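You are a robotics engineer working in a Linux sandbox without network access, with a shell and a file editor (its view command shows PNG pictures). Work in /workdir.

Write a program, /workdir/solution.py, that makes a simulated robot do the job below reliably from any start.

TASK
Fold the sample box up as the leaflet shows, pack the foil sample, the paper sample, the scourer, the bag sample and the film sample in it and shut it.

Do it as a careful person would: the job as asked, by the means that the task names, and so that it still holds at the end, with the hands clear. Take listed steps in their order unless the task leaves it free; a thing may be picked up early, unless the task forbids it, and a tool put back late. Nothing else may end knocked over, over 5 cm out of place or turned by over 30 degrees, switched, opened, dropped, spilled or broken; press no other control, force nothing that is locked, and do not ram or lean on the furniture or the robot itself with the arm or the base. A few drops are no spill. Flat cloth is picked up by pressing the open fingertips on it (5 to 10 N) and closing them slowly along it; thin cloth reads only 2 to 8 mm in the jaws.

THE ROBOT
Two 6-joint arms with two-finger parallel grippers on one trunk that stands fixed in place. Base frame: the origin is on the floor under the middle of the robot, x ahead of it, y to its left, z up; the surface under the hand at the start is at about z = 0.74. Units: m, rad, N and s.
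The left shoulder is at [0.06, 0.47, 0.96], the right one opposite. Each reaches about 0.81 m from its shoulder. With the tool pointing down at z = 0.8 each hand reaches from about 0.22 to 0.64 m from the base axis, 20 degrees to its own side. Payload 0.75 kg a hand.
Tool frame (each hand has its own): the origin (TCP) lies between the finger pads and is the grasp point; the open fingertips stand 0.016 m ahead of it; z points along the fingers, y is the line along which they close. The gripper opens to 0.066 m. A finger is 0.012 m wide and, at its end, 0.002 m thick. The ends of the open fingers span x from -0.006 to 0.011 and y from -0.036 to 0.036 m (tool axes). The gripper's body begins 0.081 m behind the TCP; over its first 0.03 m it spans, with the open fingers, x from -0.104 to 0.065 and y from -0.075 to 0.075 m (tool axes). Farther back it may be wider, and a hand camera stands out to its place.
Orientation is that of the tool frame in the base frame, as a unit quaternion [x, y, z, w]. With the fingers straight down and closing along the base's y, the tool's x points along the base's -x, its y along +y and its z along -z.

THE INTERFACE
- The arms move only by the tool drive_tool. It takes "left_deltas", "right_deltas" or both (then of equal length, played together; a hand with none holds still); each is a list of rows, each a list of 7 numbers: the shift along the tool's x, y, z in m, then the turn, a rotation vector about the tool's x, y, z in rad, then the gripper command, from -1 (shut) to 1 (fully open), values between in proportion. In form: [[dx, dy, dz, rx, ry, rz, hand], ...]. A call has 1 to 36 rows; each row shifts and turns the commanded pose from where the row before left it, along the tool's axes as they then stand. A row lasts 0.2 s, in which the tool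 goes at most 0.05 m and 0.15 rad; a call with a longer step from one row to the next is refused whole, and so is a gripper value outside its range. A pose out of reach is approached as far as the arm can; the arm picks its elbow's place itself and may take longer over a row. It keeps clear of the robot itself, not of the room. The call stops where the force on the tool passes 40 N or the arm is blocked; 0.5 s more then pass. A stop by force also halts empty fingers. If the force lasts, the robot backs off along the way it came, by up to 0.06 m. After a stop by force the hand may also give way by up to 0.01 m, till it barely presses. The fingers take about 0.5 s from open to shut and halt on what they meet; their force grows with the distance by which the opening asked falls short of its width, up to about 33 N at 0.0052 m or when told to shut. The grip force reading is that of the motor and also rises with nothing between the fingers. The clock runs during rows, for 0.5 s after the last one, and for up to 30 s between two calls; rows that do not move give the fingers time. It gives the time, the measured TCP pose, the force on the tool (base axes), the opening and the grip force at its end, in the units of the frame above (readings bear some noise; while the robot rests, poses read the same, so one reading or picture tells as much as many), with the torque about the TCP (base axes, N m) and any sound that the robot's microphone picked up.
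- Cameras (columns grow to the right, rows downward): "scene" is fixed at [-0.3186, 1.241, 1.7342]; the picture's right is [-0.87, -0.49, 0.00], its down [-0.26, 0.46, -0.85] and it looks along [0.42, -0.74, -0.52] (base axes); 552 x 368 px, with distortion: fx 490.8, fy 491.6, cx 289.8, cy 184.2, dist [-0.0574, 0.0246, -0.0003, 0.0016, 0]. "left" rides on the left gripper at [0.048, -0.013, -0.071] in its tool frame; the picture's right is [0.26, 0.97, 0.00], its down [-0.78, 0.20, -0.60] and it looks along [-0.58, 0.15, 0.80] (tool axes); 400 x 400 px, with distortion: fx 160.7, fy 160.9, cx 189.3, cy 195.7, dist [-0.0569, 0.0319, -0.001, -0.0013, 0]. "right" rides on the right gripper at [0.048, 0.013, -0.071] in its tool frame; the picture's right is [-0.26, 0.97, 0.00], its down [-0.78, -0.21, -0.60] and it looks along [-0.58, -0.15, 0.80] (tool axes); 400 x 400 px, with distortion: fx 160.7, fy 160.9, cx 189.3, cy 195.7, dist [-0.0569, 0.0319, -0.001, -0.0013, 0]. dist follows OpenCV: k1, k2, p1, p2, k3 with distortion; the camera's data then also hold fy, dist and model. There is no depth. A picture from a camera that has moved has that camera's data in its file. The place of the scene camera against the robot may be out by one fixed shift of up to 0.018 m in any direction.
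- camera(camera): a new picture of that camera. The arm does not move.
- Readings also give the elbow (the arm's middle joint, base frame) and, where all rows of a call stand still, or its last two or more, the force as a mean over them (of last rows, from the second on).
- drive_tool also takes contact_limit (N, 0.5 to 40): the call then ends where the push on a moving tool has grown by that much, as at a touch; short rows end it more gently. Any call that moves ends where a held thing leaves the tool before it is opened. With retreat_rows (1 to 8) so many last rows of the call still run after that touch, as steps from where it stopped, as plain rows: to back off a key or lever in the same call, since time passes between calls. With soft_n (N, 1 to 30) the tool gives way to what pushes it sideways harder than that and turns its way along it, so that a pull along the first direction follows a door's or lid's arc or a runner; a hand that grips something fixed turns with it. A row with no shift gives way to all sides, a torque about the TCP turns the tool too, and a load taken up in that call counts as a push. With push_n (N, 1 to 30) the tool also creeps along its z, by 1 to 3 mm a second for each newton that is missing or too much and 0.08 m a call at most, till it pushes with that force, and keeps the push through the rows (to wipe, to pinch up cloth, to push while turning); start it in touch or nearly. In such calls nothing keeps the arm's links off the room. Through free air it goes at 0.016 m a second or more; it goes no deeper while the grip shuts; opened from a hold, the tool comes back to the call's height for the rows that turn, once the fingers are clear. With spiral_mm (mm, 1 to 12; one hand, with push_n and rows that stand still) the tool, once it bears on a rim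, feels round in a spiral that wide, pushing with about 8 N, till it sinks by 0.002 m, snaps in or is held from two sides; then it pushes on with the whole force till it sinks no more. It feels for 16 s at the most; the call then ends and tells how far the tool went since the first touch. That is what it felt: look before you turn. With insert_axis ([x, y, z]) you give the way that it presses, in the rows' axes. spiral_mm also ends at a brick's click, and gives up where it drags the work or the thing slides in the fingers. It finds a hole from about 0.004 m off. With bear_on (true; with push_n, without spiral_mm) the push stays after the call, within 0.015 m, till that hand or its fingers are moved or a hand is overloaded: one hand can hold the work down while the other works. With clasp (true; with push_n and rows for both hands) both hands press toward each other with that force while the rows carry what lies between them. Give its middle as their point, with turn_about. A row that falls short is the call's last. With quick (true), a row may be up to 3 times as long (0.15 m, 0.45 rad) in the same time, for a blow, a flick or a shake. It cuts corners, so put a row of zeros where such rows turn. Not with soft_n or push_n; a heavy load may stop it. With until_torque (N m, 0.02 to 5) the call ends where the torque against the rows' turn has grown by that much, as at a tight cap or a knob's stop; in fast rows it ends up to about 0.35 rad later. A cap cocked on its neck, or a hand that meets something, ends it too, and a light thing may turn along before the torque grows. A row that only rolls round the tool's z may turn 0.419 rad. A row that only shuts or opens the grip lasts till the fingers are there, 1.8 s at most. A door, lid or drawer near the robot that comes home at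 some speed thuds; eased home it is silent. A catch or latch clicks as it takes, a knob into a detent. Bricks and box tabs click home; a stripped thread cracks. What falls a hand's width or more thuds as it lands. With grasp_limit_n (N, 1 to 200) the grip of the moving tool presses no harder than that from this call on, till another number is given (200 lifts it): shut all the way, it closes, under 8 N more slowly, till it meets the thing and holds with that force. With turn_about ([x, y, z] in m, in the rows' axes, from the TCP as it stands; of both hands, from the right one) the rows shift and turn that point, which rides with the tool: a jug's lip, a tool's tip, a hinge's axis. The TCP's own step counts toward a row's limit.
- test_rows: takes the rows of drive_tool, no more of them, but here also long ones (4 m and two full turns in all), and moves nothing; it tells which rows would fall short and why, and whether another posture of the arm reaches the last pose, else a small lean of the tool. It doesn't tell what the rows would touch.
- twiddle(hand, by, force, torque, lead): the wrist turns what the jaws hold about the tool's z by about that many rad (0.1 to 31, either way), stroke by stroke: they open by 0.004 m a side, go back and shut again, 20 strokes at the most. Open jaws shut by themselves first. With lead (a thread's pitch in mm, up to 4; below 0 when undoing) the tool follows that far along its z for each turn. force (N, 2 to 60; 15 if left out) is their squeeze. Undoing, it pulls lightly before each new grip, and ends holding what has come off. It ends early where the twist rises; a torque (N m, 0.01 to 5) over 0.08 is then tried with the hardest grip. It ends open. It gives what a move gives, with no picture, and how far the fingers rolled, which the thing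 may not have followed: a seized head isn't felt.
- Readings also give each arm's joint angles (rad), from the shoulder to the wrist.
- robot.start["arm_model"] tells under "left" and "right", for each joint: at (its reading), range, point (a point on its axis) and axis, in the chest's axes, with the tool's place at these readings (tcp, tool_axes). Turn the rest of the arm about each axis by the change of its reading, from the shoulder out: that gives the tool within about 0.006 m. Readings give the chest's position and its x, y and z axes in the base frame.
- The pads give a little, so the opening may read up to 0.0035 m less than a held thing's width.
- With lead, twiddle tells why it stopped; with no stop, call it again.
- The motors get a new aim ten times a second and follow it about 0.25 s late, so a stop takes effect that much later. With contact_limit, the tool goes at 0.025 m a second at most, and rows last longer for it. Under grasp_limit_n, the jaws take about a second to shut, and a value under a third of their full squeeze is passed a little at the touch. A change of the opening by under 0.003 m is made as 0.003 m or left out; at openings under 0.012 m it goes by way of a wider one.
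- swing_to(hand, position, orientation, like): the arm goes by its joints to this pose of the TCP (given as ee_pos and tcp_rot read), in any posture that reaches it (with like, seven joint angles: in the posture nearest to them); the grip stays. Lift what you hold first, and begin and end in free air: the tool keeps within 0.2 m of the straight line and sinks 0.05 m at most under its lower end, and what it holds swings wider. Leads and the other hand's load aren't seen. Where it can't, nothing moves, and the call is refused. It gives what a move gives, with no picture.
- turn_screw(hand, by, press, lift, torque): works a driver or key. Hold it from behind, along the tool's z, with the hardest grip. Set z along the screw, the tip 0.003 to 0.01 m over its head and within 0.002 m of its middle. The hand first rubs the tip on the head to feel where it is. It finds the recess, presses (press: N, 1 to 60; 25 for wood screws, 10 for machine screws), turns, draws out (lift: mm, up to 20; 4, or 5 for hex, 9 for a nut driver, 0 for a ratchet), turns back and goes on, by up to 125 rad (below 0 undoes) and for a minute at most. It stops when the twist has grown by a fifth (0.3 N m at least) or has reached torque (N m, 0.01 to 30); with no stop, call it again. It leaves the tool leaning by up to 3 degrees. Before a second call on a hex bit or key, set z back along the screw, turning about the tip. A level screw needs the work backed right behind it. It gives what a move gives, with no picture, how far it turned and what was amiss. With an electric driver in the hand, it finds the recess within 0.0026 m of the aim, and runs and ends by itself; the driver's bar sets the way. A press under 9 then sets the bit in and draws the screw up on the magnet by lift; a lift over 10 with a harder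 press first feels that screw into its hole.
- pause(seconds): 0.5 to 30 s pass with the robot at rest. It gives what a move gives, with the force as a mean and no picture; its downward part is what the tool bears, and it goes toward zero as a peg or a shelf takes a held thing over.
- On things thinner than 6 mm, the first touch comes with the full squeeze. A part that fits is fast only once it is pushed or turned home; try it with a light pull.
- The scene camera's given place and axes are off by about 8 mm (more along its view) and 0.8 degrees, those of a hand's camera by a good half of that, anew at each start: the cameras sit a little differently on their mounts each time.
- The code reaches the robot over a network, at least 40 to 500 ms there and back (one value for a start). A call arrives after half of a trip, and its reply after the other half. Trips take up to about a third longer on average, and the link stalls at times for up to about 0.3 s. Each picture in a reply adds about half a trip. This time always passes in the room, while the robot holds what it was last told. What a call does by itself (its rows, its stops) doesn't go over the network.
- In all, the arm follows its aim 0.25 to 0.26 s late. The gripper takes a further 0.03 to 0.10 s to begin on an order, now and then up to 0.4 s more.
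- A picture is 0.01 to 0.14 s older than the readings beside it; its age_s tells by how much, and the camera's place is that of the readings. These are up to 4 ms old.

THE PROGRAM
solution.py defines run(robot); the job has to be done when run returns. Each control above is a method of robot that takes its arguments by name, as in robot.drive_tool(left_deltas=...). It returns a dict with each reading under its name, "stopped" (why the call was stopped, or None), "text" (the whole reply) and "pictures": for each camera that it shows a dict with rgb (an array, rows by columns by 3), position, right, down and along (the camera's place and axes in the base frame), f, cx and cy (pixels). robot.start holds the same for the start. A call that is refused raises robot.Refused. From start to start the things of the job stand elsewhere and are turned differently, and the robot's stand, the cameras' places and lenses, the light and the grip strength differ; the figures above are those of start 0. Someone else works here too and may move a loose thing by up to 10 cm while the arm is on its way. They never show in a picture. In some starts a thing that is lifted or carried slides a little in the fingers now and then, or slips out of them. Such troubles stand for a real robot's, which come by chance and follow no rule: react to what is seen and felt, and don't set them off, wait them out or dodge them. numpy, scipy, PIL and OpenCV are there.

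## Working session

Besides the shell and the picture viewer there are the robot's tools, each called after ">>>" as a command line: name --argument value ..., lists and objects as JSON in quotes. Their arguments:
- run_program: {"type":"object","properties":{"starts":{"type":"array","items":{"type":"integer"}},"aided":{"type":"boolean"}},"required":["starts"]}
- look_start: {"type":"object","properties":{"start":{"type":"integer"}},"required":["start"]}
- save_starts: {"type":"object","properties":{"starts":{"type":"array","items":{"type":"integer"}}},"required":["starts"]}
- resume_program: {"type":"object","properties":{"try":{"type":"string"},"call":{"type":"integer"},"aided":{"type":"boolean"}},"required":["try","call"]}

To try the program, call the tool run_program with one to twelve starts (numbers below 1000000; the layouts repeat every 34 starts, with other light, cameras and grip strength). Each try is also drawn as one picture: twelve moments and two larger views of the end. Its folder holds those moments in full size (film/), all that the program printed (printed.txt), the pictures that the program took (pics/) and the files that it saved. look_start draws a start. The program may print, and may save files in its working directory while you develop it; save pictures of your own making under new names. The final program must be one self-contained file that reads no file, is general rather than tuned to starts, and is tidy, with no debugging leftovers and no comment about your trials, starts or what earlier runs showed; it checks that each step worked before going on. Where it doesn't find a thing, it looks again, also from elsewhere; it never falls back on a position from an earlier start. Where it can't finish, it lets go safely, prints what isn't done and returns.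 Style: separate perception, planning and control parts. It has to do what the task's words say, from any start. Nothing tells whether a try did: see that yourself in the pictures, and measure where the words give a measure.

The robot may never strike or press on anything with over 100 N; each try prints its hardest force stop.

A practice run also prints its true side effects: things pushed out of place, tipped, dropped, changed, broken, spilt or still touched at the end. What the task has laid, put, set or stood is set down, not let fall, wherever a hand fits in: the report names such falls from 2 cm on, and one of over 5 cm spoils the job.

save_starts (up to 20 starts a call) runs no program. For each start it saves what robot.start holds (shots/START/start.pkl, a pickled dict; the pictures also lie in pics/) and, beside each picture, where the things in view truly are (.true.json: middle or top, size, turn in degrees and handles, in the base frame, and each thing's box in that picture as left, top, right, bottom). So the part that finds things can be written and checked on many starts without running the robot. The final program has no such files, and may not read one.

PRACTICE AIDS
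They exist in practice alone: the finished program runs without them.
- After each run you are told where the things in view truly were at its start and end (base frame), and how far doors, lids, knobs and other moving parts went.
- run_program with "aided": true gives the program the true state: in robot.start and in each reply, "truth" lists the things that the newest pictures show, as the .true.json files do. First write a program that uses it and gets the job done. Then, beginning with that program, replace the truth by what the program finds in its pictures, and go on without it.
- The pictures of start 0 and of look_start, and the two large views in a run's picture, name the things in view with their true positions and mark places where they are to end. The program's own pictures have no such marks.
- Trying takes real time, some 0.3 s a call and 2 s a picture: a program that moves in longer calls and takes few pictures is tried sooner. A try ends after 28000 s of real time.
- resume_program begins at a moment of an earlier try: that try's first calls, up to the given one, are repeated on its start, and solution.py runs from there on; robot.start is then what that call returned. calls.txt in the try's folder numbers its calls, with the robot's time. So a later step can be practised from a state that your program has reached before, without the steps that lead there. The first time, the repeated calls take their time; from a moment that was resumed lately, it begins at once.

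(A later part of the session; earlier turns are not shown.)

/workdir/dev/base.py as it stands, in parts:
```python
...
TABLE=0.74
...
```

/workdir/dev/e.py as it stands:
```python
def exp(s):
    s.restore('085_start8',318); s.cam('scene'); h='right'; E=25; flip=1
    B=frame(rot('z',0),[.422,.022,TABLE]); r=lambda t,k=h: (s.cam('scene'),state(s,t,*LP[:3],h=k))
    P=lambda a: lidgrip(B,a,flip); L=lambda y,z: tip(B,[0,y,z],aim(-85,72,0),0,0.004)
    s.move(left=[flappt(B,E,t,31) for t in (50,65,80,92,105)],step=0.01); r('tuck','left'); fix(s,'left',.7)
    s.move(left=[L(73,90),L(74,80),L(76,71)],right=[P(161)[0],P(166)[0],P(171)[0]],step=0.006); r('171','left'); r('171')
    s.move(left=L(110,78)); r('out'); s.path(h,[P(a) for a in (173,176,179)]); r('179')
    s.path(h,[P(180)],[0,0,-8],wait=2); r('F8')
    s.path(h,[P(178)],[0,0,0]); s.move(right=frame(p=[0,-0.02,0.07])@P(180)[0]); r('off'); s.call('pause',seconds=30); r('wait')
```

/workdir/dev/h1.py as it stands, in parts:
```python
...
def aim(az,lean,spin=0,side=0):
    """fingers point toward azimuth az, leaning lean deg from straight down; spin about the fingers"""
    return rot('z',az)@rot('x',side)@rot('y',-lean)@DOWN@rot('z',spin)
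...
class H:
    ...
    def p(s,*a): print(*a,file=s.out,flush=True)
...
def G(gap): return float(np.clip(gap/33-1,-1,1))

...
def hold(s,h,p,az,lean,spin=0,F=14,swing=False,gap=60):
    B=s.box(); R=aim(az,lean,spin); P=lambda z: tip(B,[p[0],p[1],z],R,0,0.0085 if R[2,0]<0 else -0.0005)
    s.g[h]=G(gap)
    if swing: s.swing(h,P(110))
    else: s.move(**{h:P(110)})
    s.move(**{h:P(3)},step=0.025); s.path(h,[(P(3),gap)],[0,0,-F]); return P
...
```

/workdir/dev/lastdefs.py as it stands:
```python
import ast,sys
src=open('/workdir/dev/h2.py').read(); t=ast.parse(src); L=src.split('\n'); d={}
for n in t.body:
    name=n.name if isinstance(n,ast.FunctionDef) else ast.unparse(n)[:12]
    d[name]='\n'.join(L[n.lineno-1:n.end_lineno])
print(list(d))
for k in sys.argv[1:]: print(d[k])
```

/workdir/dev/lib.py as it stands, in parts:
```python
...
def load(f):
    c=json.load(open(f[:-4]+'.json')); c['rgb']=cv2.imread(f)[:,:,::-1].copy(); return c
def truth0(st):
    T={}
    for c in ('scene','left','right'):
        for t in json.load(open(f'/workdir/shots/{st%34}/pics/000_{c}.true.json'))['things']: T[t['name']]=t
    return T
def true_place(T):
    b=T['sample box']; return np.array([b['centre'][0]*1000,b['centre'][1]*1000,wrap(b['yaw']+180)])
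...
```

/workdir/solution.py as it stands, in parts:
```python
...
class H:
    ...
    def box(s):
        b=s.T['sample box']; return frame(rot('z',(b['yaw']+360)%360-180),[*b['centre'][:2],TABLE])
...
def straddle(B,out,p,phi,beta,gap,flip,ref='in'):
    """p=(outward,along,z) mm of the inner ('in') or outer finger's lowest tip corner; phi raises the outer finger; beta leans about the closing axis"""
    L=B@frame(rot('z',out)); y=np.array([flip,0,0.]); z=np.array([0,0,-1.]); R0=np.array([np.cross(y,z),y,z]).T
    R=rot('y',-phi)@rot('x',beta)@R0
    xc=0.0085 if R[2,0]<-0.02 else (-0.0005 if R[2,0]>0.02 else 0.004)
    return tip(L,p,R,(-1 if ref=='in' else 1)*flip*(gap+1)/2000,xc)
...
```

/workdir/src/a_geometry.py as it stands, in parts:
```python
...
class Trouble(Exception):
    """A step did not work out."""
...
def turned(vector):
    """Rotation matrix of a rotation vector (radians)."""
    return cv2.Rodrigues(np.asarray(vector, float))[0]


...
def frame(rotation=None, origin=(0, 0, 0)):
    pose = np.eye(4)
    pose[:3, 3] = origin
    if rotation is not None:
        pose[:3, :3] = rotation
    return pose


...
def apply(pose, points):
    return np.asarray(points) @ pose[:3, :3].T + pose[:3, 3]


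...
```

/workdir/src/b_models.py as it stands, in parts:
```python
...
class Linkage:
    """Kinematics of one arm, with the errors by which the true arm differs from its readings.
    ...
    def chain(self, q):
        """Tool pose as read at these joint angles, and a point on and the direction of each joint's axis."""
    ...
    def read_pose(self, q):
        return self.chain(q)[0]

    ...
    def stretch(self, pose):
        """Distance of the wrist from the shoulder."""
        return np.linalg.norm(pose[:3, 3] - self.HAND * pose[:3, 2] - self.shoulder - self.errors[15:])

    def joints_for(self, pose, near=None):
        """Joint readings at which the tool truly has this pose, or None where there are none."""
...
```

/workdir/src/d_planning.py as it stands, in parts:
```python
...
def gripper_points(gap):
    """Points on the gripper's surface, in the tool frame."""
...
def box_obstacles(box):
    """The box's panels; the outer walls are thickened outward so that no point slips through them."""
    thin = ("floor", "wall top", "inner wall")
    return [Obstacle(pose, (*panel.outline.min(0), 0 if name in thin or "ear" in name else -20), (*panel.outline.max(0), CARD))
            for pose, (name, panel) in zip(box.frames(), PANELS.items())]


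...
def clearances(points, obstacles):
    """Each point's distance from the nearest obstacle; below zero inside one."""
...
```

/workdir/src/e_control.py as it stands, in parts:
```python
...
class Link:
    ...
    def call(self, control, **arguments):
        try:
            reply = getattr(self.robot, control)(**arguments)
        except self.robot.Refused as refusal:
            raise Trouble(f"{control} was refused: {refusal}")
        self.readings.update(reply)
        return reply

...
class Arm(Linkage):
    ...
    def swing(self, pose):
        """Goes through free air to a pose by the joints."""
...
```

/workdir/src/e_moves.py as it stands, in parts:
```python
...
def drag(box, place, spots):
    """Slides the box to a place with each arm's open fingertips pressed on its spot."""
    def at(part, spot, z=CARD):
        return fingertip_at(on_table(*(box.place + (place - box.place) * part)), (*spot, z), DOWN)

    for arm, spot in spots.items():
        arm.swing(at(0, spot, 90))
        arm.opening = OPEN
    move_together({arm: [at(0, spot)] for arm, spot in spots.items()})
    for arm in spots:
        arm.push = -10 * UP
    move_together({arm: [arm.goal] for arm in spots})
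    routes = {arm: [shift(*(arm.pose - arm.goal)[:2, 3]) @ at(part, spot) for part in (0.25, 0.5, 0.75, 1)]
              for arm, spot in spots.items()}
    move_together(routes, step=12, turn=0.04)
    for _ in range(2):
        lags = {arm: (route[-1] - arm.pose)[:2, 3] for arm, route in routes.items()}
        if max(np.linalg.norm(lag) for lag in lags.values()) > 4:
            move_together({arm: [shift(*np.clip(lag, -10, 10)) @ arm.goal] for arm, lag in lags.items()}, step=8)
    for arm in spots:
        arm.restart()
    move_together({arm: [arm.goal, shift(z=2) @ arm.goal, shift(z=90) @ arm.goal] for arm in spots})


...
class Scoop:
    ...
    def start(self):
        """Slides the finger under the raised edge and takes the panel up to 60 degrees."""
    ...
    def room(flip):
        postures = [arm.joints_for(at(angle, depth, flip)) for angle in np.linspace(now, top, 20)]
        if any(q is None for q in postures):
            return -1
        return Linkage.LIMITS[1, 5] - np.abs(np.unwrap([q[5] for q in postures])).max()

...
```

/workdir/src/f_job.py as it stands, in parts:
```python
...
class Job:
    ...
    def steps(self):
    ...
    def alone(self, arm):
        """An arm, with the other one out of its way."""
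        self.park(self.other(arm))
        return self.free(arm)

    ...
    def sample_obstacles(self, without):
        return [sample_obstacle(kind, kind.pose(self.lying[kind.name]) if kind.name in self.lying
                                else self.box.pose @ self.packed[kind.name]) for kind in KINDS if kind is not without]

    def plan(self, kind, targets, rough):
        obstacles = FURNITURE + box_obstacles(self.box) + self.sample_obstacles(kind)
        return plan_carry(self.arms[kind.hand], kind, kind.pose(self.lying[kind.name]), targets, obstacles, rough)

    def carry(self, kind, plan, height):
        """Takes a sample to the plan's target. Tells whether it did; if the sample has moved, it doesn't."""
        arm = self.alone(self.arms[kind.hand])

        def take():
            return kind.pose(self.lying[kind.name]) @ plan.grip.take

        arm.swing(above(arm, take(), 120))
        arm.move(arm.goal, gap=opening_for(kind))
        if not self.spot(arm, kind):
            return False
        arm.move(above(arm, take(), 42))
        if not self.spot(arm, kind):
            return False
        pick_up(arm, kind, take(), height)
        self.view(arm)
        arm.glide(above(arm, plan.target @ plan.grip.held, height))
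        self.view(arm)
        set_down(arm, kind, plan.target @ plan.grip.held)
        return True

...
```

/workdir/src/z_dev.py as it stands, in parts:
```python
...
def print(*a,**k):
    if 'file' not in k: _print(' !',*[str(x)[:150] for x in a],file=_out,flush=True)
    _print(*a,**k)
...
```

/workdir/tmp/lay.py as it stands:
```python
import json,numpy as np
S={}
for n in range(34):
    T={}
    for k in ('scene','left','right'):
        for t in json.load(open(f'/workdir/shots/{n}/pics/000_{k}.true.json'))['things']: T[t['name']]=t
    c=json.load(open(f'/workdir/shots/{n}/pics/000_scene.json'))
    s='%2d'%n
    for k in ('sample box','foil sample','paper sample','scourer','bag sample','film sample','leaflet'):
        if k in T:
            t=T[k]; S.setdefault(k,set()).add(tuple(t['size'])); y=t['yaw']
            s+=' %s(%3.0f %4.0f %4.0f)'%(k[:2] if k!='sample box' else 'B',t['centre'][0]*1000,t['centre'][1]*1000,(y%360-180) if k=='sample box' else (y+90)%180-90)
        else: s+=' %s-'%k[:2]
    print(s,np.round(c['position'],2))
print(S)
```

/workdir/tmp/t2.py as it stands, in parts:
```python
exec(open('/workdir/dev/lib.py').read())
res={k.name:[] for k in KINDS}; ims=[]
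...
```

```bash
cd /workdir; ls dev tmp runs | head -150; cat dev/dry.py; grep -n "def spheres" -A32 dev/h1.py; python3 tmp/lay.py | head -40
```

```text
dev:
base.py
bundle.py
bundle2.py
dry.py
e.py
flat.py
h1.py
h2.py
hist.py
lastdefs.py
lib.py
lib0.py
mont.py
rect.py
tmpl.py

runs:
003_start8
004_start8
005_start5
005_start8
006_start8
007_start5
007_start8
008_start8
009_start8
010_start8
011_start8
012_start8
013_start8
014_start8
015_start8
016_start8
017_start8
018_start8
019_start8
020_start8
021_start8
022_start8
023_start8
024_start8
025_start8
026_start8
027_start8
028_start8
029_start8
030_start8
031_start8
032_start8
033_start8
034_start8
035_start8
036_start8
037_start8
038_start8
039_start8
040_start8
041_start8
042_start8
043_start8
044_start8
045_start8
046_start8
047_start8
048_start8
049_start8
050_start8
051_start8
052_start8
053_start8
054_start8
055_start8
056_start8
057_start8
058_start8
059_start8
060_start8
061_start8
062_start8
063_start8
064_start8
065_start8
066_start8
067_start8
068_start8
069_start8
070_start8
071_start8
072_start8
073_start8
074_start8
075_start8
076_start8
077_start8
078_start8
079_start8
080_start8
081_start8
082_start8
083_start8
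084_start8
085_start8
086_start8

tmp:
a.png
cal5.pkl
cal8.pkl
col.py
design.py
design2.py
dry
geo.py
kp.npy
kp.py
kp2.py
kp3.py
kp4.py
kp5.py
kp6.py
lay.py
left.png
m0.png
m1.png
m2.png
o
q.py
right.png
scene.png
t.py
t1.py
t2.py
t3.py
t4.py
top.py
"""dry run of solution.py on a kinematic mock: python3 dev/dry.py X Y YAW  (or RUN CALL to take the state from a log)"""
import sys,json,pickle,os,copy
src=open('/workdir/solution.py').read(); os.makedirs('/workdir/tmp/dry',exist_ok=True); os.chdir('/workdir/tmp/dry'); exec(src)
class Mock:
    class Refused(Exception): pass
    def __init__(s):
        st=pickle.load(open('/workdir/shots/8/start.pkl','rb')); T={}
        for k in ('scene','left','right'):
            for t in json.load(open(f'/workdir/shots/8/pics/000_{k}.true.json'))['things']: T[t['name']]=t
        if len(sys.argv)==4: T['sample box']['centre']=[float(sys.argv[1]),float(sys.argv[2]),.741]; T['sample box']['yaw']=float(sys.argv[3])-180
        else:
            L=pickle.load(open('/workdir/runs/%s/log.pkl'%sys.argv[1],'rb')); n=int(sys.argv[2]); e=[e for e in L if e[4]==n][0]; st={**st,**[x for x in L if x[4]<=n and 'time' in x[2]][-1][2]}
            T.update({t['name']:t for t in e[3][7].values()})
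        for n in ['front wall','wall top','inner wall','back wall','lid','lid flap']+[a+b for a in ('left ','right ') for b in ('side','front ear','back ear','lid wing')]: T.setdefault('sample box '+n,dict(name='sample box '+n,now=0))
        st['truth']=list(T.values()); s.start=st; s.r=dict(st); s.cmd={h:pose(st,h) for h in SIGN}; s.q={h:joints(st,h) for h in SIGN}; s.t=0; s.minap=(999,0)
    def put(s,h):
        q=ik(h,s.cmd[h],s.q[h])
        if q is None or margin(q)<0: print('MOCK out of reach',h,s.cmd[h][:3,3]); return
        s.q[h]=q; s.r[h+'_joint angles']=np.insert(q,2,0); s.r[h+'_ee_pos']=s.cmd[h][:3,3]; s.r[h+'_tcp_rot']=Rot.from_matrix(s.cmd[h][:3,:3]).as_quat(); s.chk()
    def chk(s):
        def tr(h):
            x=CAL8[h]; S=frame(p=SHOULDER[h]); return S@frame(expm(x[12:15]),x[15:18])@inv(S)@fk(h,s.q[h]+x[:6])
        (P,r),(Q,t)=[spheres(tr(h),s.r[h+'_finger_gap']*1000,h,s.q[h]) for h in SIGN]; d=(np.linalg.norm(P[:,None]-Q,axis=2)-r[:,None]-t).min()*1000
        if d<s.minap[0]: s.minap=(round(d),round(s.t))
    def rep(s): return {**s.r,'stopped':None,'text':'','time':s.t,'pictures':{}}
    def drive_tool(s,left_deltas=None,right_deltas=None,**k):
        for h,rows in (('left',left_deltas),('right',right_deltas)):
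            for r in rows or []:
                q0=s.q[h]; s.cmd[h]=s.cmd[h]@frame(expm(r[3:6]),r[:3]); s.put(h)
                if np.abs(s.q[h]-q0).max()>0.45: print('MOCK jump',h,np.round(s.q[h]-q0,2),np.round(s.q[h],2))
                s.r[h+'_finger_gap']=0.06 if 'grasp_limit_n' in k or (r[6]<-.99 and s.r[h+'_finger_gap']==0.06) else (r[6]+1)*.033
        s.t+=0.5+0.2*len(left_deltas or right_deltas); return s.rep()
    def swing_to(s,hand,position,orientation,like=None):
        s.cmd[hand]=frame(Rot.from_quat(orientation).as_matrix(),position)
        if like: s.q[hand]=np.delete(np.array(like),2)
        s.put(hand); s.t+=2; return s.rep()
    def camera(s,camera): return s.rep()
    def pause(s,seconds): return s.rep()
m=Mock(); run(m); print('dry ok',round(m.t),'min apart,t',m.minap)
142:def spheres(T,gap,h=None,q=None):
143-    L=[]
144-    for k in (1,-1):
145-        y=gap/2
146-        L+=[(4,k*(y+2),11,5.5),(4,k*(y+4),0,8),(3,k*(y+7),-14,12),(3,k*(y+10),-30,17)]+[(x,k*(y+12),z,17) for x in (-10,14) for z in (-48,-66)]
147-    L+=[(x,y,-88,16) for x in (-12,12) for y in np.linspace(-62,62,7)]
148-    L+=[(55,0,-82,24),(33,0,-90,20),(-70,0,-108,28),(-95,0,-120,30),(-45,0,-100,22),(-12,0,-125,36),(-12,0,-160,36),(0,0,-200,40)]
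149-    L=np.array(L)/1000; P=apply(T,L[:,:3]); r=L[:,3]
150-    if q is not None:
151-        J=chain(h,q)[1]; P=np.vstack([P]+[J[3]+(J[2]-J[3])*t for t in np.linspace(.1,1,8)]); r=np.r_[r,[0.036]*8]
152-    return P,r
153-def apart(s):
154-    (P,r),(Q,t)=[spheres(s.true(h),s.r[h+'_finger_gap']*1000,h,s.q(h)) for h in SIGN]
155-    return (np.linalg.norm(P[:,None]-Q,axis=2)-r[:,None]-t).min()*1000
156-def rep(s,B,t,h,*parts):
157-    b=s.T['sample box']; s.p('#%d'%(s.n0+len(s.log)),t,'F',np.round(s.r[h+'_ft_force']),'g%.1f/%.0f'%(s.r[h+'_finger_gap']*1000,s.r[h+'_grasp_force']),[s.T[p]['now'] if p in s.fresh else None for p in parts],np.round(apply(inv(B),b['centre'])*1000),b['yaw'],b['tilt'],'ap%.0f'%apart(s),'tip',np.round(apply(inv(B)@s.true(h),[0.004,0,.016])*1000),*[l for l in s.r['text'].split('\n') if 'sound' in l or 'heard' in l])
158-PARK={'left':frame(aim(-30,10,0),[0.36,0.33,0.98]),'right':frame(aim(30,10,0),[0.36,-0.33,0.98])}
159-def park(s,h): s.swing(h,PARK[h])
160-def state(s,t,*parts,h=None):
161-    b=s.T['sample box']; ab=lambda n:''.join(w[0] for w in n.split())+('d' if n=='lid' else '')
162-    x=''
163-    if h: x=' %s(%.0f %.0f %.0f) g%.0f F(%.0f %.0f %.0f) ap%.0f'%(h[0],*apply(inv(s.box())@s.true(h),[.004,0,.016])*1000,s.r[h+'_finger_gap']*1000,*s.r[h+'_ft_force'],apart(s))
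164-    s.p('#%d %s t%.0f'%(s.n0+len(s.log),t,s.r['time']),'[%.0f %.0f %.0f %.0f/%.0f]'%(b['centre'][0]*1000,b['centre'][1]*1000,b['centre'][2]*1000-740,b['yaw']%360-180,b['tilt']),' '.join('%s=%.0f%s'%(ab(n),s.T[n]['now'],'' if n in s.fresh else '?') for n in parts if n in s.T)+x,*[l for l in s.r['text'].split('\n') if 'sound' in l or 'heard' in l])
165-def drag(s,x,y,yaw,pl=(0,60),pr=(0,-210),F=10):
166-    B=s.box(); G_=frame(rot('z',yaw),[x,y,TABLE]); p={'left':pl,'right':pr}
167-    P=lambda h,B,z: tip(B,[*p[h],z],DOWN,0,.004)
168-    for h in SIGN: s.g[h]=1; s.swing(h,P(h,B,90))
169-    s.move(left=P('left',B,3),right=P('right',B,3)); s.move(fl=[0,0,-F],fr=[0,0,-F])
170-    off={h:(s.true(h)-P(h,B,3))[:3,3]*[1,1,0] for h in SIGN}; W={h:frame(p=off[h])@P(h,G_,3) for h in SIGN}
171-    s.move(**W,step=0.012,turn=0.04); state(s,'drag')
172-    if type(s.robot).__name__=='Mock': s.T['sample box'].update(centre=[x,y,.741],yaw=yaw-180)
173-    for i in range(2):
174-        e={h:(W[h]-s.true(h))[:3,3]*[1,1,0] for h in SIGN}
 0 B(411    6   24) fo(556  268   87) pa(346  368  -34) sc(460 -527   67) ba(340 -399    0) fi(501 -401  -14) le- [-0.32  1.24  1.73]
 1 B(373   47   14) fo(329  342  -85) pa(590  302  -25) sc(303 -510  -61) ba(262 -367   13) fi(445 -403  -18) le- [-0.48  1.49  2.24]
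 2 B(392   86  -17) fo(501  388  -69) pa(678  300   80) sc(605 -472  -37) ba(425 -301   14) fi(582 -354   24) le- [0.1  0.84 1.82]
 3 B(340  -67   -8) fo(304  271  -54) pa(644  222  -25) sc(477 -569   58) ba(275 -479  -17) fi(516 -475   -4) le- [0.21 0.88 1.71]
 4 B(425   38   10) fo(396  367  -46) pa(649  372  -71) sc(499 -458  -72) ba(337 -403  -35) fi(531 -353    2) le- [0.26 0.77 1.46]
 5 B(420   37   -8) fo(319  341    8) pa(504  359  -32) sc(405 -513   54) ba(277 -415  -35) fi(542 -348   24) le- [-0.15  1.13  2.01]
 6 B(420  -22   -9) fo(388  267  -72) pa(537  336   48) sc(484 -537  -53) ba(371 -419   10) fi(563 -407   13) le- [0.34 0.73 1.4 ]
 7 B(383   61  -13) fo(421  372  -85) pa(558  312   82) sc(537 -557   17) ba(354 -336   14) fi(502 -405    7) le- [-0.38  0.91  2.12]
 8 B(435   21    1) fo(352  297   -5) pa(370  386   17) sc(618 -522  -27) ba(338 -469   20) fi(549 -414   32) le- [0.46 0.64 1.57]
 9 B(411   14  -30) fo(361  324  -52) pa(702  248   61) sc(424 -505   69) ba(341 -370    3) fi(523 -390   21) le- [-0.03  1.13  2.01]
10 B(441   32    4) fo(368  314  -15) pa(550  291  -37) sc(399 -509  -17) ba(343 -370   -2) fi(518 -391    6) le- [0.09 0.47 1.61]
11 B(398   75   -5) fo(374  401   -4) pa(626  310  -31) sc(331 -442  -58) ba(344 -331   -2) fi(547 -335   11) le- [ 0.04 -0.14  2.18]
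12 B(381   21   -2) fo(408  361   35) pa(596  328   33) sc(441 -547  -35) ba(327 -404  -16) fi(508 -361   31) le- [-0.8   1.41  2.06]
13 B(394    5  -29) fo(402  365  -87) pa(552  275   72) sc(613 -445   56) ba(413 -340   40) fi(568 -330   22) le- [ 0.12 -0.24  1.79]
14 B(349  -32   19) fo(655  224   69) pa(396  402  -28) sc(436 -463  -81) ba(281 -409  -23) fi(612 -380   26) le- [0.08 0.64 1.96]
15 B(390  -17    8) fo(363  282  -68) pa(535  269   82) sc(428 -535   11) ba(275 -499   28) fi(598 -445    9) le- [-0.17 -0.48  1.53]
16 B(402   37  -10) fo(356  351  -23) pa(646  303   67) sc(498 -539   25) ba(322 -408    6) fi(526 -401  -36) le- [-0.22  0.2   1.56]
17 B(409   51    3) fo(383  307   -9) pa(472  426    5) sc(436 -513   67) ba(315 -364    2) fi(511 -367   20) le- [0.39 0.68 1.53]
18 B(400   28    8) fo(333  429  -48) pa(471  324  -57) sc(420 -413  -25) ba(271 -337   35) fi(577 -333   19) le- [0.04 1.07 1.53]
19 B(330   53   -7) fo(294  390   -7) pa(535  342   29) sc(410 -475  -20) ba(282 -367   16) fi(502 -351   12) le- [0.26 0.67 1.51]
20 B(405   10   -3) fo(326  369   72) pa(495  330   51) sc(661 -296   33) ba(339 -380   -1) fi(503 -413   35) le- [0.08 0.78 1.16]
21 B(377   80  -12) fo(519  334    9) pa(326  386  -33) sc(452 -486   41) ba(388 -327   -1) fi(560 -293   16) le- [-0.15  0.87  2.22]
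22 B(370    8   -2) fo(371  319  -33) pa(676  366    0) sc(333 -501   41) ba(320 -415    2) fi(554 -400   21) le- [0.19 0.78 1.4 ]
23 B(456   43  -17) fo(316  350  -20) pa(642  382  -60) sc(439 -538  -42) ba(341 -433  -33) fi(501 -410   -4) le- [0.42 0.83 1.39]
24 B(418   33  -34) fo(338  438  -20) pa(514  288  -20) sc(590 -385   -1) ba(386 -378  -21) fi(542 -295   -4) le- [0.27 0.77 1.44]
25 B(354  -45    4) fo(313  244  -39) pa(626  210  -14) sc(403 -563    7) ba(319 -440    1) fi(515 -451    7) le- [0.37 0.99 1.52]
26 B(401   17   -1) fo(348  321   83) pa(668  304   61) sc(388 -504  -60) ba(411 -381  -13) fi(580 -369   24) le- [-0.61  0.89  1.91]
27 B(424  -45   -5) fo(339  287   -5) pa(666  237  -39) sc(398 -560   27) ba(343 -480   -3) fi(508 -463  -21) le- [0.11 1.02 2.13]
28 B(464    6    6) fo(378  435   38) pa(643  258   57) sc(389 -558   47) ba(336 -359  -26) fi(513 -401    9) le- [0.2  0.5  1.71]
29 B(396   52  -19) fo(366  410  -17) pa(536  333  -53) sc(290 -490   73) ba(381 -363   -9) fi(556 -385   18) le- [-0.36  0.56  1.9 ]
30 B(402   35    2) fo(289  366  -47) pa(447  398   17) sc(510 -514   65) ba(290 -388  -31) fi(573 -345   13) le- [-0.04  0.92  2.24]
31 B(391   66   14) fo(386  408   75) pa(607  360   22) sc(576 -427   -3) ba(317 -397   -2) fi(656 -329   14) le- [0.16 0.7  1.47]
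32 B(448   53   -5) fo(294  334   67) pa(421  419   57) sc- ba(279 -374    6) fi(494 -352    4) le- [-0.12  0.83  2.28]
33 B(447   21    7) fo(500  424  -78) pa(436  300   17) sc(569 -506   81) ba(320 -393   11) fi(587 -399   -6) le- [0.15 0.75 1.45]
{'sample box': {(0.218, 0.178, 0.003)}, 'foil sample': {(0.14, 0.034, 0.022)}, 'paper sample': {(0.14, 0.034, 0.022)}, 'scourer': {(0.07, 0.042, 0.022)}, 'bag sample': {(0.135, 0.026, 0.026)}, 'film sample': {(0.135, 0.026, 0.026)}}
```

```bash
cd /workdir; cat > dev/dry2.py <<'EOF'
"""dry run of src on a kinematic mock: python3 dev/dry2.py LAYOUT... [-v]"""
exec(open('/workdir/dev/lib.py').read())
V='-v' in sys.argv
def spheres(L,q,gap,arm=True):
    S=[]
    for k in (1,-1):
        y=gap/2
        S+=[(4,k*(y+2),11,5.5),(4,k*(y+4),0,8),(3,k*(y+7),-14,12),(3,k*(y+10),-30,17)]+[(x,k*(y+12),z,17) for x in (-10,14) for z in (-48,-66)]
    S+=[(x,y,-88,16) for x in (-12,12) for y in np.linspace(-62,62,7)]
    S+=[(55,0,-82,24),(33,0,-90,20),(-70,0,-108,28),(-95,0,-120,30),(-45,0,-100,22),(-12,0,-125,36),(-12,0,-160,36),(0,0,-200,40)]
    S=np.array(S,float); T,J,_=L.chain(q); P=apply(T,S[:,:3]); r=S[:,3]
    P=np.vstack([P]+[J[3]+(J[2]-J[3])*t for t in np.linspace(.1,1,8)]); r=np.r_[r,[36]*8]
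    return P,r
def caller():
    f=sys._getframe(); names=[]
    while f:
        names.append(f.f_code.co_name); f=f.f_back
    skip={'caller','chk','put','drive_tool','swing_to','call','drive','move_together','move','follow','stay','descend','action','until','<lambda>','<module>','main','note','<listcomp>','<genexpr>'}
    return '<'.join([n for n in names if n not in skip][:4])
class Mock:
    class Refused(Exception): pass
    def __init__(s,n):
        st=pickle.load(open(f'/workdir/shots/{n}/start.pkl','rb')); s.start=st; s.r=dict(st); s.L={h:Linkage(h) for h in HANDS}
        s.q={h:np.delete(np.array(st[h+'_joint angles']),2) for h in HANDS}
        s.cmd={h:frame(Rotation.from_quat(st[h+'_tcp_rot']).as_matrix(),np.array(st[h+'_ee_pos'])*1000) for h in HANDS}; s.t=0; s.n=0; s.notes={}; s.job=None; s.hold={h:0 for h in HANDS}
    def note(s,what,val):
        k=(s.job.step,caller(),what); s.notes[k]=min(s.notes.get(k,1e9),val)
    def put(s,h):
        q=s.L[h].joints_for(s.cmd[h],s.q[h])
        if q is None: s.note('REACH '+h,0); return
        s.q[h]=q; s.r[h+'_joint angles']=np.insert(q,2,0); s.r[h+'_ee_pos']=s.cmd[h][:3,3]/1000; s.r[h+'_tcp_rot']=Rotation.from_matrix(s.cmd[h][:3,:3]).as_quat(); s.chk(h)
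        if s.L[h].room(q)<0.1: s.note('limit '+h,s.L[h].room(q))
        if s.L[h].stretch(s.cmd[h])>584: s.note('stretch '+h,-s.L[h].stretch(s.cmd[h]))
    def chk(s,h,free=False):
        (P,r),(Q,t)=[spheres(s.L[k],s.q[k],s.r[k+'_finger_gap']*1000) for k in HANDS]; d=(np.linalg.norm(P[:,None]-Q,axis=2)-r[:,None]-t).min()
        if d<(40 if free else 22): s.note('apart',d)
        j=s.job; G=apply(s.L[h].read_pose(s.q[h]),gripper_points(s.r[h+'_finger_gap']*1000))
        if G[:,2].min()<TABLE+260:
            d=clearances(G,FURNITURE[1:]).min()
            if d<5: s.note('furn '+h,d)
            if j.step_k>1 and not any(w in caller() for w in ('pick_up','set_down')):
                d=clearances(G,j.sample_obstacles(getattr(j,'kind',None))).min()
                if d<(25 if free else 10): s.note('sample '+h,d)
            if free:
                d=clearances(G,box_obstacles(j.box)+FURNITURE[:1]).min()
                if d<18: s.note('box '+h,d)
    def rep(s): s.n+=1; return {**s.r,'stopped':None,'text':'heard: click','time':s.t}
    def drive_tool(s,left_deltas=None,right_deltas=None,**k):
        for i in range(len(left_deltas or right_deltas)):
          for h,rows in (('left',left_deltas),('right',right_deltas)):
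            if rows:
                r=rows[i]; assert np.linalg.norm(r[:3])<=.05 and np.linalg.norm(r[3:6])<=.15 and len(rows)<=36
                q0=s.q[h]; s.cmd[h]=s.cmd[h]@frame(turned(r[3:6]),np.array(r[:3])*1000); s.put(h)
                if np.abs(s.q[h]-q0).max()>0.45: s.note('jump '+h,-np.abs(s.q[h]-q0).max())
                g=(r[6]+1)*.033; c=caller(); s.r[h+'_grasp_force']=5
                if 'pick_up' in c and g<.001: s.hold[h]=s.job.kind.width/1000
                if g>.001: s.hold[h]=0
                s.r[h+'_finger_gap']=max(g,s.hold[h]) if 'lift' not in c else .062
        s.t+=0.5+0.2*len(left_deltas or right_deltas); return s.rep()
    def swing_to(s,hand,position,orientation,like=None):
        s.cmd[hand]=frame(Rotation.from_quat(orientation).as_matrix(),np.array(position)*1000); q0,q1=s.q[hand],np.delete(np.array(like),2)
        a,b=s.L[hand].read_pose(q0)[:3,3],s.cmd[hand][:3,3]
        for u in np.linspace(0,1,int(np.abs(q1-q0).max()/.12)+3)[1:]:
            s.q[hand]=q0+(q1-q0)*u; s.chk(hand,True); p=s.L[hand].read_pose(s.q[hand])[:3,3]
            if p[2]<min(a[2],b[2])-40: s.note('sink '+hand,p[2]-min(a[2],b[2]))
            off=np.linalg.norm(p-a-(b-a)*np.clip((p-a)@(b-a)/((b-a)@(b-a)+1e-9),0,1))
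            if off>170: s.note('wide '+hand,-off)
        s.put(hand); s.t+=1+np.abs(q1-q0).max(); return s.rep()
    def camera(s,camera): s.t+=.5; return s.rep()
    def pause(s,seconds): return s.rep()
exec(open('/workdir/dev/fake.py').read())
def main(n):
    global T
    T=truth0(n); m=Mock(n); job=m.job=Job(m); t0=time.time(); ev=job.events=[]
    T.setdefault('scourer',dict(centre=[.43,-.5,.75],yaw=30))
    try:
        for k,(name,step) in enumerate(job.steps()):
            job.step,job.step_k=name,k; step()
    except Trouble as e: ev.append('FAILED %s: %s'%(name,e))
    print(n,'t%.0f calls %d cpu %.0f'%(m.t,m.n,time.time()-t0),*ev); return m.notes
allnotes={}
for n in [int(a) for a in sys.argv[1:] if a.isdigit()] or range(34):
    for k,v in main(n).items(): allnotes.setdefault(k,[]).append((v,n))
for k,v in allnotes.items(): print(k[0][:26],'|',k[1],'|',k[2],'%.2f'%min(v)[0] if abs(min(v)[0])<3 else '%.0f'%min(v)[0],[n for _,n in sorted(v)][:4],len(v))
EOF
cat > dev/fake.py <<'EOF'
Arm.photograph=lambda s,h=None:(s.link.call('camera',camera=s.hand),s.joints)
Arm.lead=lambda s,q,sense,force:np.zeros(6)
def _cal(s):
    s.box=Box(true_place(T))
    for hand,poses in CALIBRATION_POSES.items():
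        arm=s.alone(s.arms[hand])
        for x,y,height,*o in poses: arm.swing(frame(aim(*o),(x,y,TABLE+height)))
Job.calibrate_arms=_cal
Job.update_box=lambda s,views,loose:None
_job=[None]; _init=Job.__init__
def _i(s,r): _init(s,r); _job[0]=s
Job.__init__=_i
def find_sample(views,kind,area,base=0.0):
    t=T[kind.name]; return np.array(_job[0].lying.get(kind.name,[t['centre'][0]*1000,t['centre'][1]*1000,t['yaw']]),float)
shows_bare_table=lambda views,points:points[:,1].max()<470
_carry=Job.carry
def _c(s,kind,plan,height):
    s.kind=kind; s.events.append('%s%s%.1f'%(kind.name[:2],'>' if height>50 else '~',plan.cost)); r=_carry(s,kind,plan,height); s.kind=None; return r
Job.carry=_c
_bo=Job.back_off
EOF
time python3 dev/dry2.py 8 2>&1 | tail -60
```

```text
Backing off: the right hand cannot reach [ 513. -224.  775.]
Backing off: the right hand cannot reach [ 513. -224.  775.]
Backing off: the right hand cannot reach [ 513. -224.  775.]
Backing off: the right hand cannot reach [ 513. -224.  775.]
Backing off: the right hand cannot reach [ 513. -224.  775.]
Backing off: the right hand cannot reach [ 513. -224.  775.]
Backing off: the right hand cannot reach [ 513. -224.  775.]
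8 t741 calls 469 cpu 6 FAILED fold in the wings: the right hand cannot reach [ 513. -224.  775.]
fold up the far side | overfold<fold_side | apart 21 [8] 1
fold up the far side | swing<box_views<look<fold_side | apart 24 [8] 1
fold in the far ears | swing<box_views<look<fold_ears | apart 32 [8] 1
fold in the near ears | turn<twist_ear<fold_ears | apart 14 [8] 1
fold in the near ears | swing<twist_ear<fold_ears | limit right 0.10 [8] 1
fold in the near ears | twist_ear<fold_ears | limit right 0.09 [8] 1
fold in the near ears | turn<twist_ear<fold_ears | limit right 0.09 [8] 1
real	0m7.055s
user	0m6.989s
sys	0m0.102s
```

```bash
cd /workdir; grep -n "wing" dev/h1.py dev/h2.py dev/lastdefs.py dev/e.py | cut -c1-260 | head -30; cat dev/hist.py | head -20; ls runs/08*; python3 - <<'EOF'
import re,glob
for r in range(77,87):
    d=glob.glob('/workdir/runs/%03d_start8'%r)[0]
    import os
    print(r,[l[:170] for l in open(d+'/printed.txt').read().split('\n')[:3]])
EOF
```

```text
dev/h1.py:45:    def swing(s,h,T,like=None):
dev/h1.py:47:        r=s.call('swing_to',hand=h,position=C[:3,3].tolist(),orientation=Rot.from_matrix(C[:3,:3]).as_quat().tolist(),like=np.insert(q,2,0).tolist())
dev/h1.py:132:def hold(s,h,p,az,lean,spin=0,F=14,swing=False,gap=60):
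dev/h1.py:135:    if swing: s.swing(h,P(110))
dev/h1.py:159:def park(s,h): s.swing(h,PARK[h])
dev/h1.py:168:    for h in SIGN: s.g[h]=1; s.swing(h,P(h,B,90))
dev/h1.py:179:def lift(s,h,out,hinge,w,along,flip,parts,lim=8,press=20,clear=3,top=39,swing=True,phi0=-2.8,bias=0,floor=0.01):
dev/h1.py:183:    if swing: s.swing(h,P(110,phi0,66))
dev/h1.py:195:def sweep(s,h,out,hinge,w,along,beta,flip,parts,phi=-5,pre=5,end=(-36,17),swing=False):
dev/h1.py:200:    if swing: s.swing(h,Q(w+8,80))
dev/h1.py:207:def ear(s,h,sx,sy,flip,part,side,beta=22,z=10,swing=False):
dev/h1.py:214:    if swing: s.swing(h,O(24,46,95)[0])
dev/h2.py:2:def lift(s,h,out,hinge,w,along,flip,parts,lim=8,press=20,clear=3,top=30,swing=True,phi0=-2.8,rise=0):
dev/h2.py:6:    if swing: s.swing(h,P(100,phi0,66))
dev/h2.py:18:def sweep(s,h,out,hinge,w,along,beta,flip,parts,phi=-5,phi1=None,pre=5,end=(-36,17),swing=False,n=3):
dev/h2.py:25:    if swing: s.swing(h,Q(w+8,80))
dev/h2.py:34:def sweep(s,h,out,hinge,w,along,beta,flip,parts,phi=-5,pre=5,goal=144,swing=False,n=4):
dev/h2.py:42:    if swing: s.swing(h,Q(w+8,80))
dev/h2.py:67:def lift(s,h,out,hinge,w,along,flip,parts,lim=8,press=22,clear=3,top=30,swing=True,phi0=-2.8,a=None):
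dev/h2.py:71:    if swing: s.swing(h,P(100,phi0,g0))
dev/h2.py:144:def twist(s,h,sx,sy,part,side,rad=41,z=39,top=160,swing=True):
dev/h2.py:156:    if swing: s.swing(h,Q(a0,90,flip,u))
dev/h2.py:165:def twist(s,h,sx,sy,part,side,rad=42,z=38,top=160,lean=12,swing=True):
dev/h2.py:178:    if swing: s.swing(h,Q(a0,90,flip,u))
dev/h2.py:208:    s.swing(h,Q(y0+12,100,-20)[0]); s.move(left=[Q(y0+5,z0+14)[0],Q(y0,z0)[0]]); fix(s,h)
dev/h2.py:243:def stand(s,h='left',X=0,L=55.3,swing=False):
dev/h2.py:252:    if swing: s.swing(h,Q(y0+12,100,-20)[0])
dev/h2.py:270:def stand(s,h='left',X=0,L=55.3,swing=False):
dev/h2.py:279:    if swing: s.swing(h,Q(y0+12,100,-20)[0])
dev/h2.py:298:def stand(s,h='left',X=0,L=56.5,swing=False):
import pickle,sys
names=sys.argv[2].split(',')
for run in sys.argv[1].split(','):
    import glob
    L=pickle.load(open(glob.glob('/workdir/runs/%s*/log.pkl'%run)[0],'rb'))
    for n in names:
        out=[];last=None
        for e in L:
            for t in e[2].get('truth',[]):
                if t['name']=='sample box '+n and (last is None or abs(t['now']-last)>0.7): out.append('#%d t%.0f %.1f'%(e[4],e[2].get('time',-1),t['now'])); last=t['now']
        print(run,n,' | '.join(out))
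runs/080_start8:
calls.txt
film
film.png
log.pkl
out.txt
pics
printed.txt
solution.py

runs/081_start8:
calls.txt
film
film.png
log.pkl
out.txt
pics
printed.txt
solution.py

runs/082_start8:
calls.txt
film
film.png
log.pkl
out.txt
pics
printed.txt
solution.py

runs/083_start8:
calls.txt
film
film.png
log.pkl
out.txt
pics
printed.txt
solution.py

runs/084_start8:
calls.txt
film
film.png
log.pkl
out.txt
pics
printed.txt
solution.py

runs/085_start8:
calls.txt
film
film.png
log.pkl
out.txt
pics
printed.txt
solution.py

runs/086_start8:
calls.txt
film
film.png
log.pkl
out.txt
pics
printed.txt
solution.py
77 ['']
78 ['']
79 ['']
80 ['']
81 ['']
82 ['']
83 ['']
84 ['']
85 ['']
86 ['']
```

```bash
cd /workdir; for r in 077 078 079 080 081; do echo "== $r"; tail -12 runs/${r}_start8/solution.py | cut -c1-250 | grep -n -i "wing\|sweep\|lift" ; head -c 900 runs/${r}_start8/out.txt; done
```

```text
== 077
#179 pinch f18/8.4 t325 [419 31 2 -1/0] fw=90 wt=59 iw=120 r(-71 99 69) g0 F(-6 -7 7) ap30
#180 F10 f18/8.4 t326 [419 31 2 -1/0] fw=90 wt=60 iw=120 r(-72 98 63) g0 F(-4 -4 13) ap31
#181 F15 f18/8.4 t328 [419 31 2 -1/0] fw=90 wt=60 iw=120 r(-72 98 64) g0 F(-1 -3 17) ap31
#182 F20 f18/8.4 t329 [419 31 2 -1/0] fw=90 wt=60 iw=120 r(-72 98 63) g0 F(-1 2 19) ap31
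#183 F25 f18/8.4 t331 [419 31 2 -1/0] fw=90 wt=60 iw=119 r(-72 99 64) g0 F(1 3 27) ap31
#184 F30 f18/8.4 t332 [419 31 2 -1/0] fw=90 wt=61 iw=119 r(-72 98 63) g0 F(4 5 31) ap31
#185 down 20 f18/8.4 t333 [419 31 1 -1/0] fw=90 wt=63 iw=117 r(-71 98 63) g0 F(2 4 30) ap31
#186 down 21 f19/8.4 t335 [419 31 1 -1/0] fw=90 wt=64 iw=116 r(-71 98 63) g0 F(2 4 31) ap31
#187 down 20 f18/8.6 t336 [419 31 1 -1/0] fw=90 wt=66 iw=114 r(-71 98 62) g0 F(2 4 30) ap31
#188 open f0/19.7 t338 [419 31 2 -1/0] fw=90 wt=72 iw=99 r(-72 97 61) g0 F(2 4 31) ap33
== 078
2:    s.swing(h,frame(p=[-0.02,-0.05,0.03])@P(100)); land(s,h,P,(85,70,64)); r('on')
#178 on f18/8.4 t324 [419 31 2 -1/0] fw=90 wt=59 iw=120 r(-69 94 69) g0 F(-9 -12 9) ap35
#179 pinch f6/10.5 t325 [419 32 2 -1/0] fw=90 wt=56 iw=121 r(-69 93 70) g0 F(-8 -11 8) ap36
#180 F8 f5/10.3 t327 [419 31 2 -1/0] fw=90 wt=57 iw=120 r(-68 93 66) g0 F(-9 -10 14) ap37
#181 F14 f4/10.0 t328 [419 32 2 -1/0] fw=90 wt=58 iw=120 r(-68 92 66) g0 F(-7 -11 16) ap37
#182 F20 f4/9.7 t329 [419 32 2 -1/0] fw=90 wt=61 iw=118 r(-68 92 65) g0 F(-6 -8 22) ap37
#183 F25 f4/9.7 t331 [419 32 2 -1/0] fw=90 wt=75 iw=105 r(-68 92 64) g0 F(-1 -2 26) ap37
#184 F30 f4/9.7 t332 [419 32 2 -1/0] fw=90 wt=81 iw=99 r(-68 92 63) g0 F(-2 -3 32) ap37 heard: click, click
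#185 open f0/19.7 t334 [419 32 2 -1/0] fw=90 wt=88 iw=91 r(-68 91 62) g0 F(-1 -3 32) ap39
#186 off f0/19.7 t336 [418 29 2 -1/0] fw=90 wt=88 iw=91 r(-67 95 82) g0 F(4 4 -10) ap35
== 079
5:    for part,out,hinge,w,along,flip in (('right lid wing',180,104.4,48,245,-1),('left lid wing',0,104.4,48,-245,1),('lid flap',-90,312,49,0,-1)):
8:            lift(s,'right',out,hinge,w,along,flip,P,top=33,swing=i==0)
10:        if out==180: hold(s,'left',(0,-120),-80,36,spin=90,swing=True,F=20,gap=2)
11:        sweep(s,'right',out,hinge,w,along,0,flip,P,goal=175)
#201 A-15.7 | g64.0/4 A-15.3 | 15: g58.6/5 A-14.5 22/0/-0 F23 | 30: g50.8/0 A-13.2 6/0/-0 F18 t363 [416 28 2 -1/0] rlw=6 ld=0 bw=-0
#210 A-16.1 | g58.6/5 A-12.3 | 15: g57.0/8 A-12.4 29/0/-0 F19 | 30: g51.0/3 A-9.4 44/0/-0 F20 t380 [417 29 2 0/0] rlw=19 ld=0 bw=-0
#217 60 a44 t392 [417 28 1 1/0] rlw=50 ld=0 bw=-0 r(-102 -245 27) g66 F(-17 -8 0) ap79
#218 140 a141 t394 [416 29 1 2/0] rlw=134 ld=0 bw=-0 r(-51 -245 29) g66 F(-17 -8 5) ap51
#219 end a172 t396 [416 29 1 2/0] rlw=169 ld=0 bw=-0 r(-36 -245 13) g66 F(-14 -7 7) ap49
#220 end a174 t397 [416 29 1 2/0] rlw=172 ld=0 bw=-0 r(-35 -246 12) g66 F(-0 -2 11) ap49
#221 off a83 t399 [416 29 1 2/0] rlw=93 ld=0 bw=-0 r(-90 -241 89) g66 F(1 -1 -8) ap87
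#232 A-15.0 | g61.0/5 A-14.0 | 15: g57.0/5 A-14.1 22/0/-0 F26 | 30: g54.8/6 A-13.5 40/0/-0 F24 | 33: g54.3/5 A-11.8 44/0/-0 F22 t419 [416 29 1 2/0] llw=18 ld=0 bw=-0
#236 60 a52 t426 [418 28 1 -1/== 080
8:    s.swing(h,frame(p=[0,-0.06,0.1])@P(10)); s.move(right=[frame(p=[0,-0.05,0.015])@P(10),P(10)]); r('under')
#266 grip t477 [419 25 1 -1/0] bw=-0? ld=-0 lf=89 llw=88? rlw=93 r(-51 -312 19) g13 F(-9 -5 5) ap225
#267 up t479 [419 25 1 -1/0] bw=-0? ld=17 lf=76 llw=88? rlw=93 r(-52 -280 120) g2 F(-9 -9 -2) ap179
#268 up t482 [418 24 3 -2/1] bw=-0? ld=46 lf=59 llw=88? rlw=93 r(-50 -202 190) g2 F(-14 -17 -12) ap118
#271 off t487 [418 25 1 -1/0] bw=1 ld=14? lf=74 llw=88? rlw=93? r(-52 -263 175) g50 F(-0 -1 -8) ap189
#275 under t494 [418 25 1 -1/0] bw=1? ld=19 lf=75 llw=88? rlw=93 r(-0 -281 36) g0 F(-11 -2 8) ap283
#276 40 t497 [418 25 1 -1/0] bw=1? ld=36 lf=75 llw=88? rlw=93 r(1 -239 125) g0 F(-2 -3 -10) ap230
#277 70 t499 [418 25 1 -1/0] bw=1? ld=69 lf=75 llw=88? rlw=93? r(1 -156 183) g0 F(-2 -3 -9) ap157
#278 90 t500 [418 25 1 -1/0] bw=0 ld=69? lf=75? llw=88? rlw=93? r(-1 -89 195) g0 F(-12 -9 1) ap104
#279 100 t502 [418 25 1 -1/0] bw=0 ld=69? lf=75? llw=88? rlw=93? r(-1 -56 191) g0 F(-12 -11 2) ap76== 081
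5:    hoist_wing(s)
9:    s.swing(h,frame(p=[0,-0.09,0.1])@P(8)); s.move(right=[frame(p=[0,-0.07,0.02])@P(8),P(8)]); r('under')
#263 hold t472 [418 26 1 -1/0] fw=90 wt=88 iw=91?
#268 grip t480 [418 26 1 -1/0] bw=-0 ld=0 lf=89 llw=88? rlw=90 r(-104 -191 13) g2 F(-10 -9 5) ap118
#270 up t483 [418 26 3 -1/1] bw=19 ld=12 lf=89 llw=88? rlw=89 r(-105 -175 57) g2 F(-8 -14 -7) ap48
STOP stopped in row 7 (right hand): the force on the tool passed  []
EXC force
```

```bash
cd /workdir; tail -14 runs/079_start8/solution.py | cut -c1-250; cat > tmp/t.py <<'EOF'
exec(open('/workdir/dev/lib.py').read())
L=Linkage('right'); box=Box(MAIN_STATION)
for name,along in (('far wing',-245),('near wing',245),('flap',0)):
  for flip in (1,-1):
    p=PANELS[name]
    print(name,flip,[L.joints_for(straddle(box.pose,p.outward,(p.hinge+o,along,z),t,66,flip,1)) for o,z,t in ((56,90,-5),(56,3,-5),(-30,15,-5))])
EOF
python3 tmp/t.py
```

```text
    for F in (10,15,20,25,30):
        s.path(h,[(P(58),0)],[0,0,-F],wait=2); r('F%d'%F)
        if 'click' in s.r['text']: break
def exp(s):
    s.restore('078_start8',186); s.cam('scene')
    s.move(right=frame(p=[0,-0.05,0.08])@s.goal['right']); s.move(left=frame(p=[0,0,0.1])@s.goal['left']); park(s,'right'); park(s,'left')
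    for part,out,hinge,w,along,flip in (('right lid wing',180,104.4,48,245,-1),('left lid wing',0,104.4,48,-245,1),('lid flap',-90,312,49,0,-1)):
        P=[part,'lid','back wall']
        for i in range(3):
            lift(s,'right',out,hinge,w,along,flip,P,top=33,swing=i==0)
            if s.T[P[0]]['now']>11: break
        if out==180: hold(s,'left',(0,-120),-80,36,spin=90,swing=True,F=20,gap=2)
        sweep(s,'right',out,hinge,w,along,0,flip,P,goal=175)
    s.cam('scene')
far wing 1 [array([0.46, 0.81, 1.01, 0.04, 1.4 , 2.07]), array([0.46, 0.94, 1.06, 0.05, 1.21, 2.06]), array([0.55, 0.69, 1.53, 0.06, 1.  , 2.14])]
far wing -1 [array([ 0.47,  0.83,  0.97,  0.04,  1.41, -1.06]), array([ 0.47,  0.96,  1.03,  0.05,  1.23, -1.06]), array([ 0.56,  0.7 ,  1.5 ,  0.06,  1.01, -0.99])]
near wing 1 [array([ 0.92,  0.17,  2.12, -0.1 ,  0.8 , -0.53]), array([ 0.92,  0.4 ,  2.17, -0.14,  0.53, -0.47]), array([ 0.74,  0.48,  1.94, -0.1 ,  0.66, -0.7 ])]
near wing -1 [array([ 0.91,  0.15,  2.15, -0.1 ,  0.8 ,  2.6 ]), array([ 0.91,  0.39,  2.19, -0.15,  0.51,  2.66]), array([ 0.73,  0.47,  1.96, -0.1 ,  0.65,  2.43])]
flap 1 [array([ 0.41,  0.26,  1.99,  0.1 ,  0.86, -2.74]), array([ 0.41,  0.47,  2.03,  0.14,  0.61, -2.79]), array([ 0.6 ,  0.54,  1.83,  0.1 ,  0.72, -2.57])]
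flap -1 [array([0.4 , 0.28, 1.96, 0.1 , 0.87, 0.39]), array([0.4 , 0.48, 2.  , 0.13, 0.62, 0.35]), array([0.59, 0.55, 1.8 , 0.1 , 0.74, 0.56])]
```

```bash
cd /workdir; cat >> dev/fake.py <<'EOF'
def _b(s):
    import traceback; tb=sys.exc_info()[2]
    raise Trouble(str(sys.exc_info()[1])+' @'+'<'.join(f.name for f in traceback.extract_tb(tb)[::-1][1:7]))
Job.back_off=_b
print=(lambda p:lambda *a,**k:None if a[:1]==('Backing off:',) else p(*a,**k))(print)
EOF
python3 dev/dry2.py 8 2>&1 | head -1
```

```text
8 t469 calls 292 cpu 4 FAILED fold in the wings: the right hand cannot reach [ 513. -224.  775.] @commands_for<follow<lift<action<until
```

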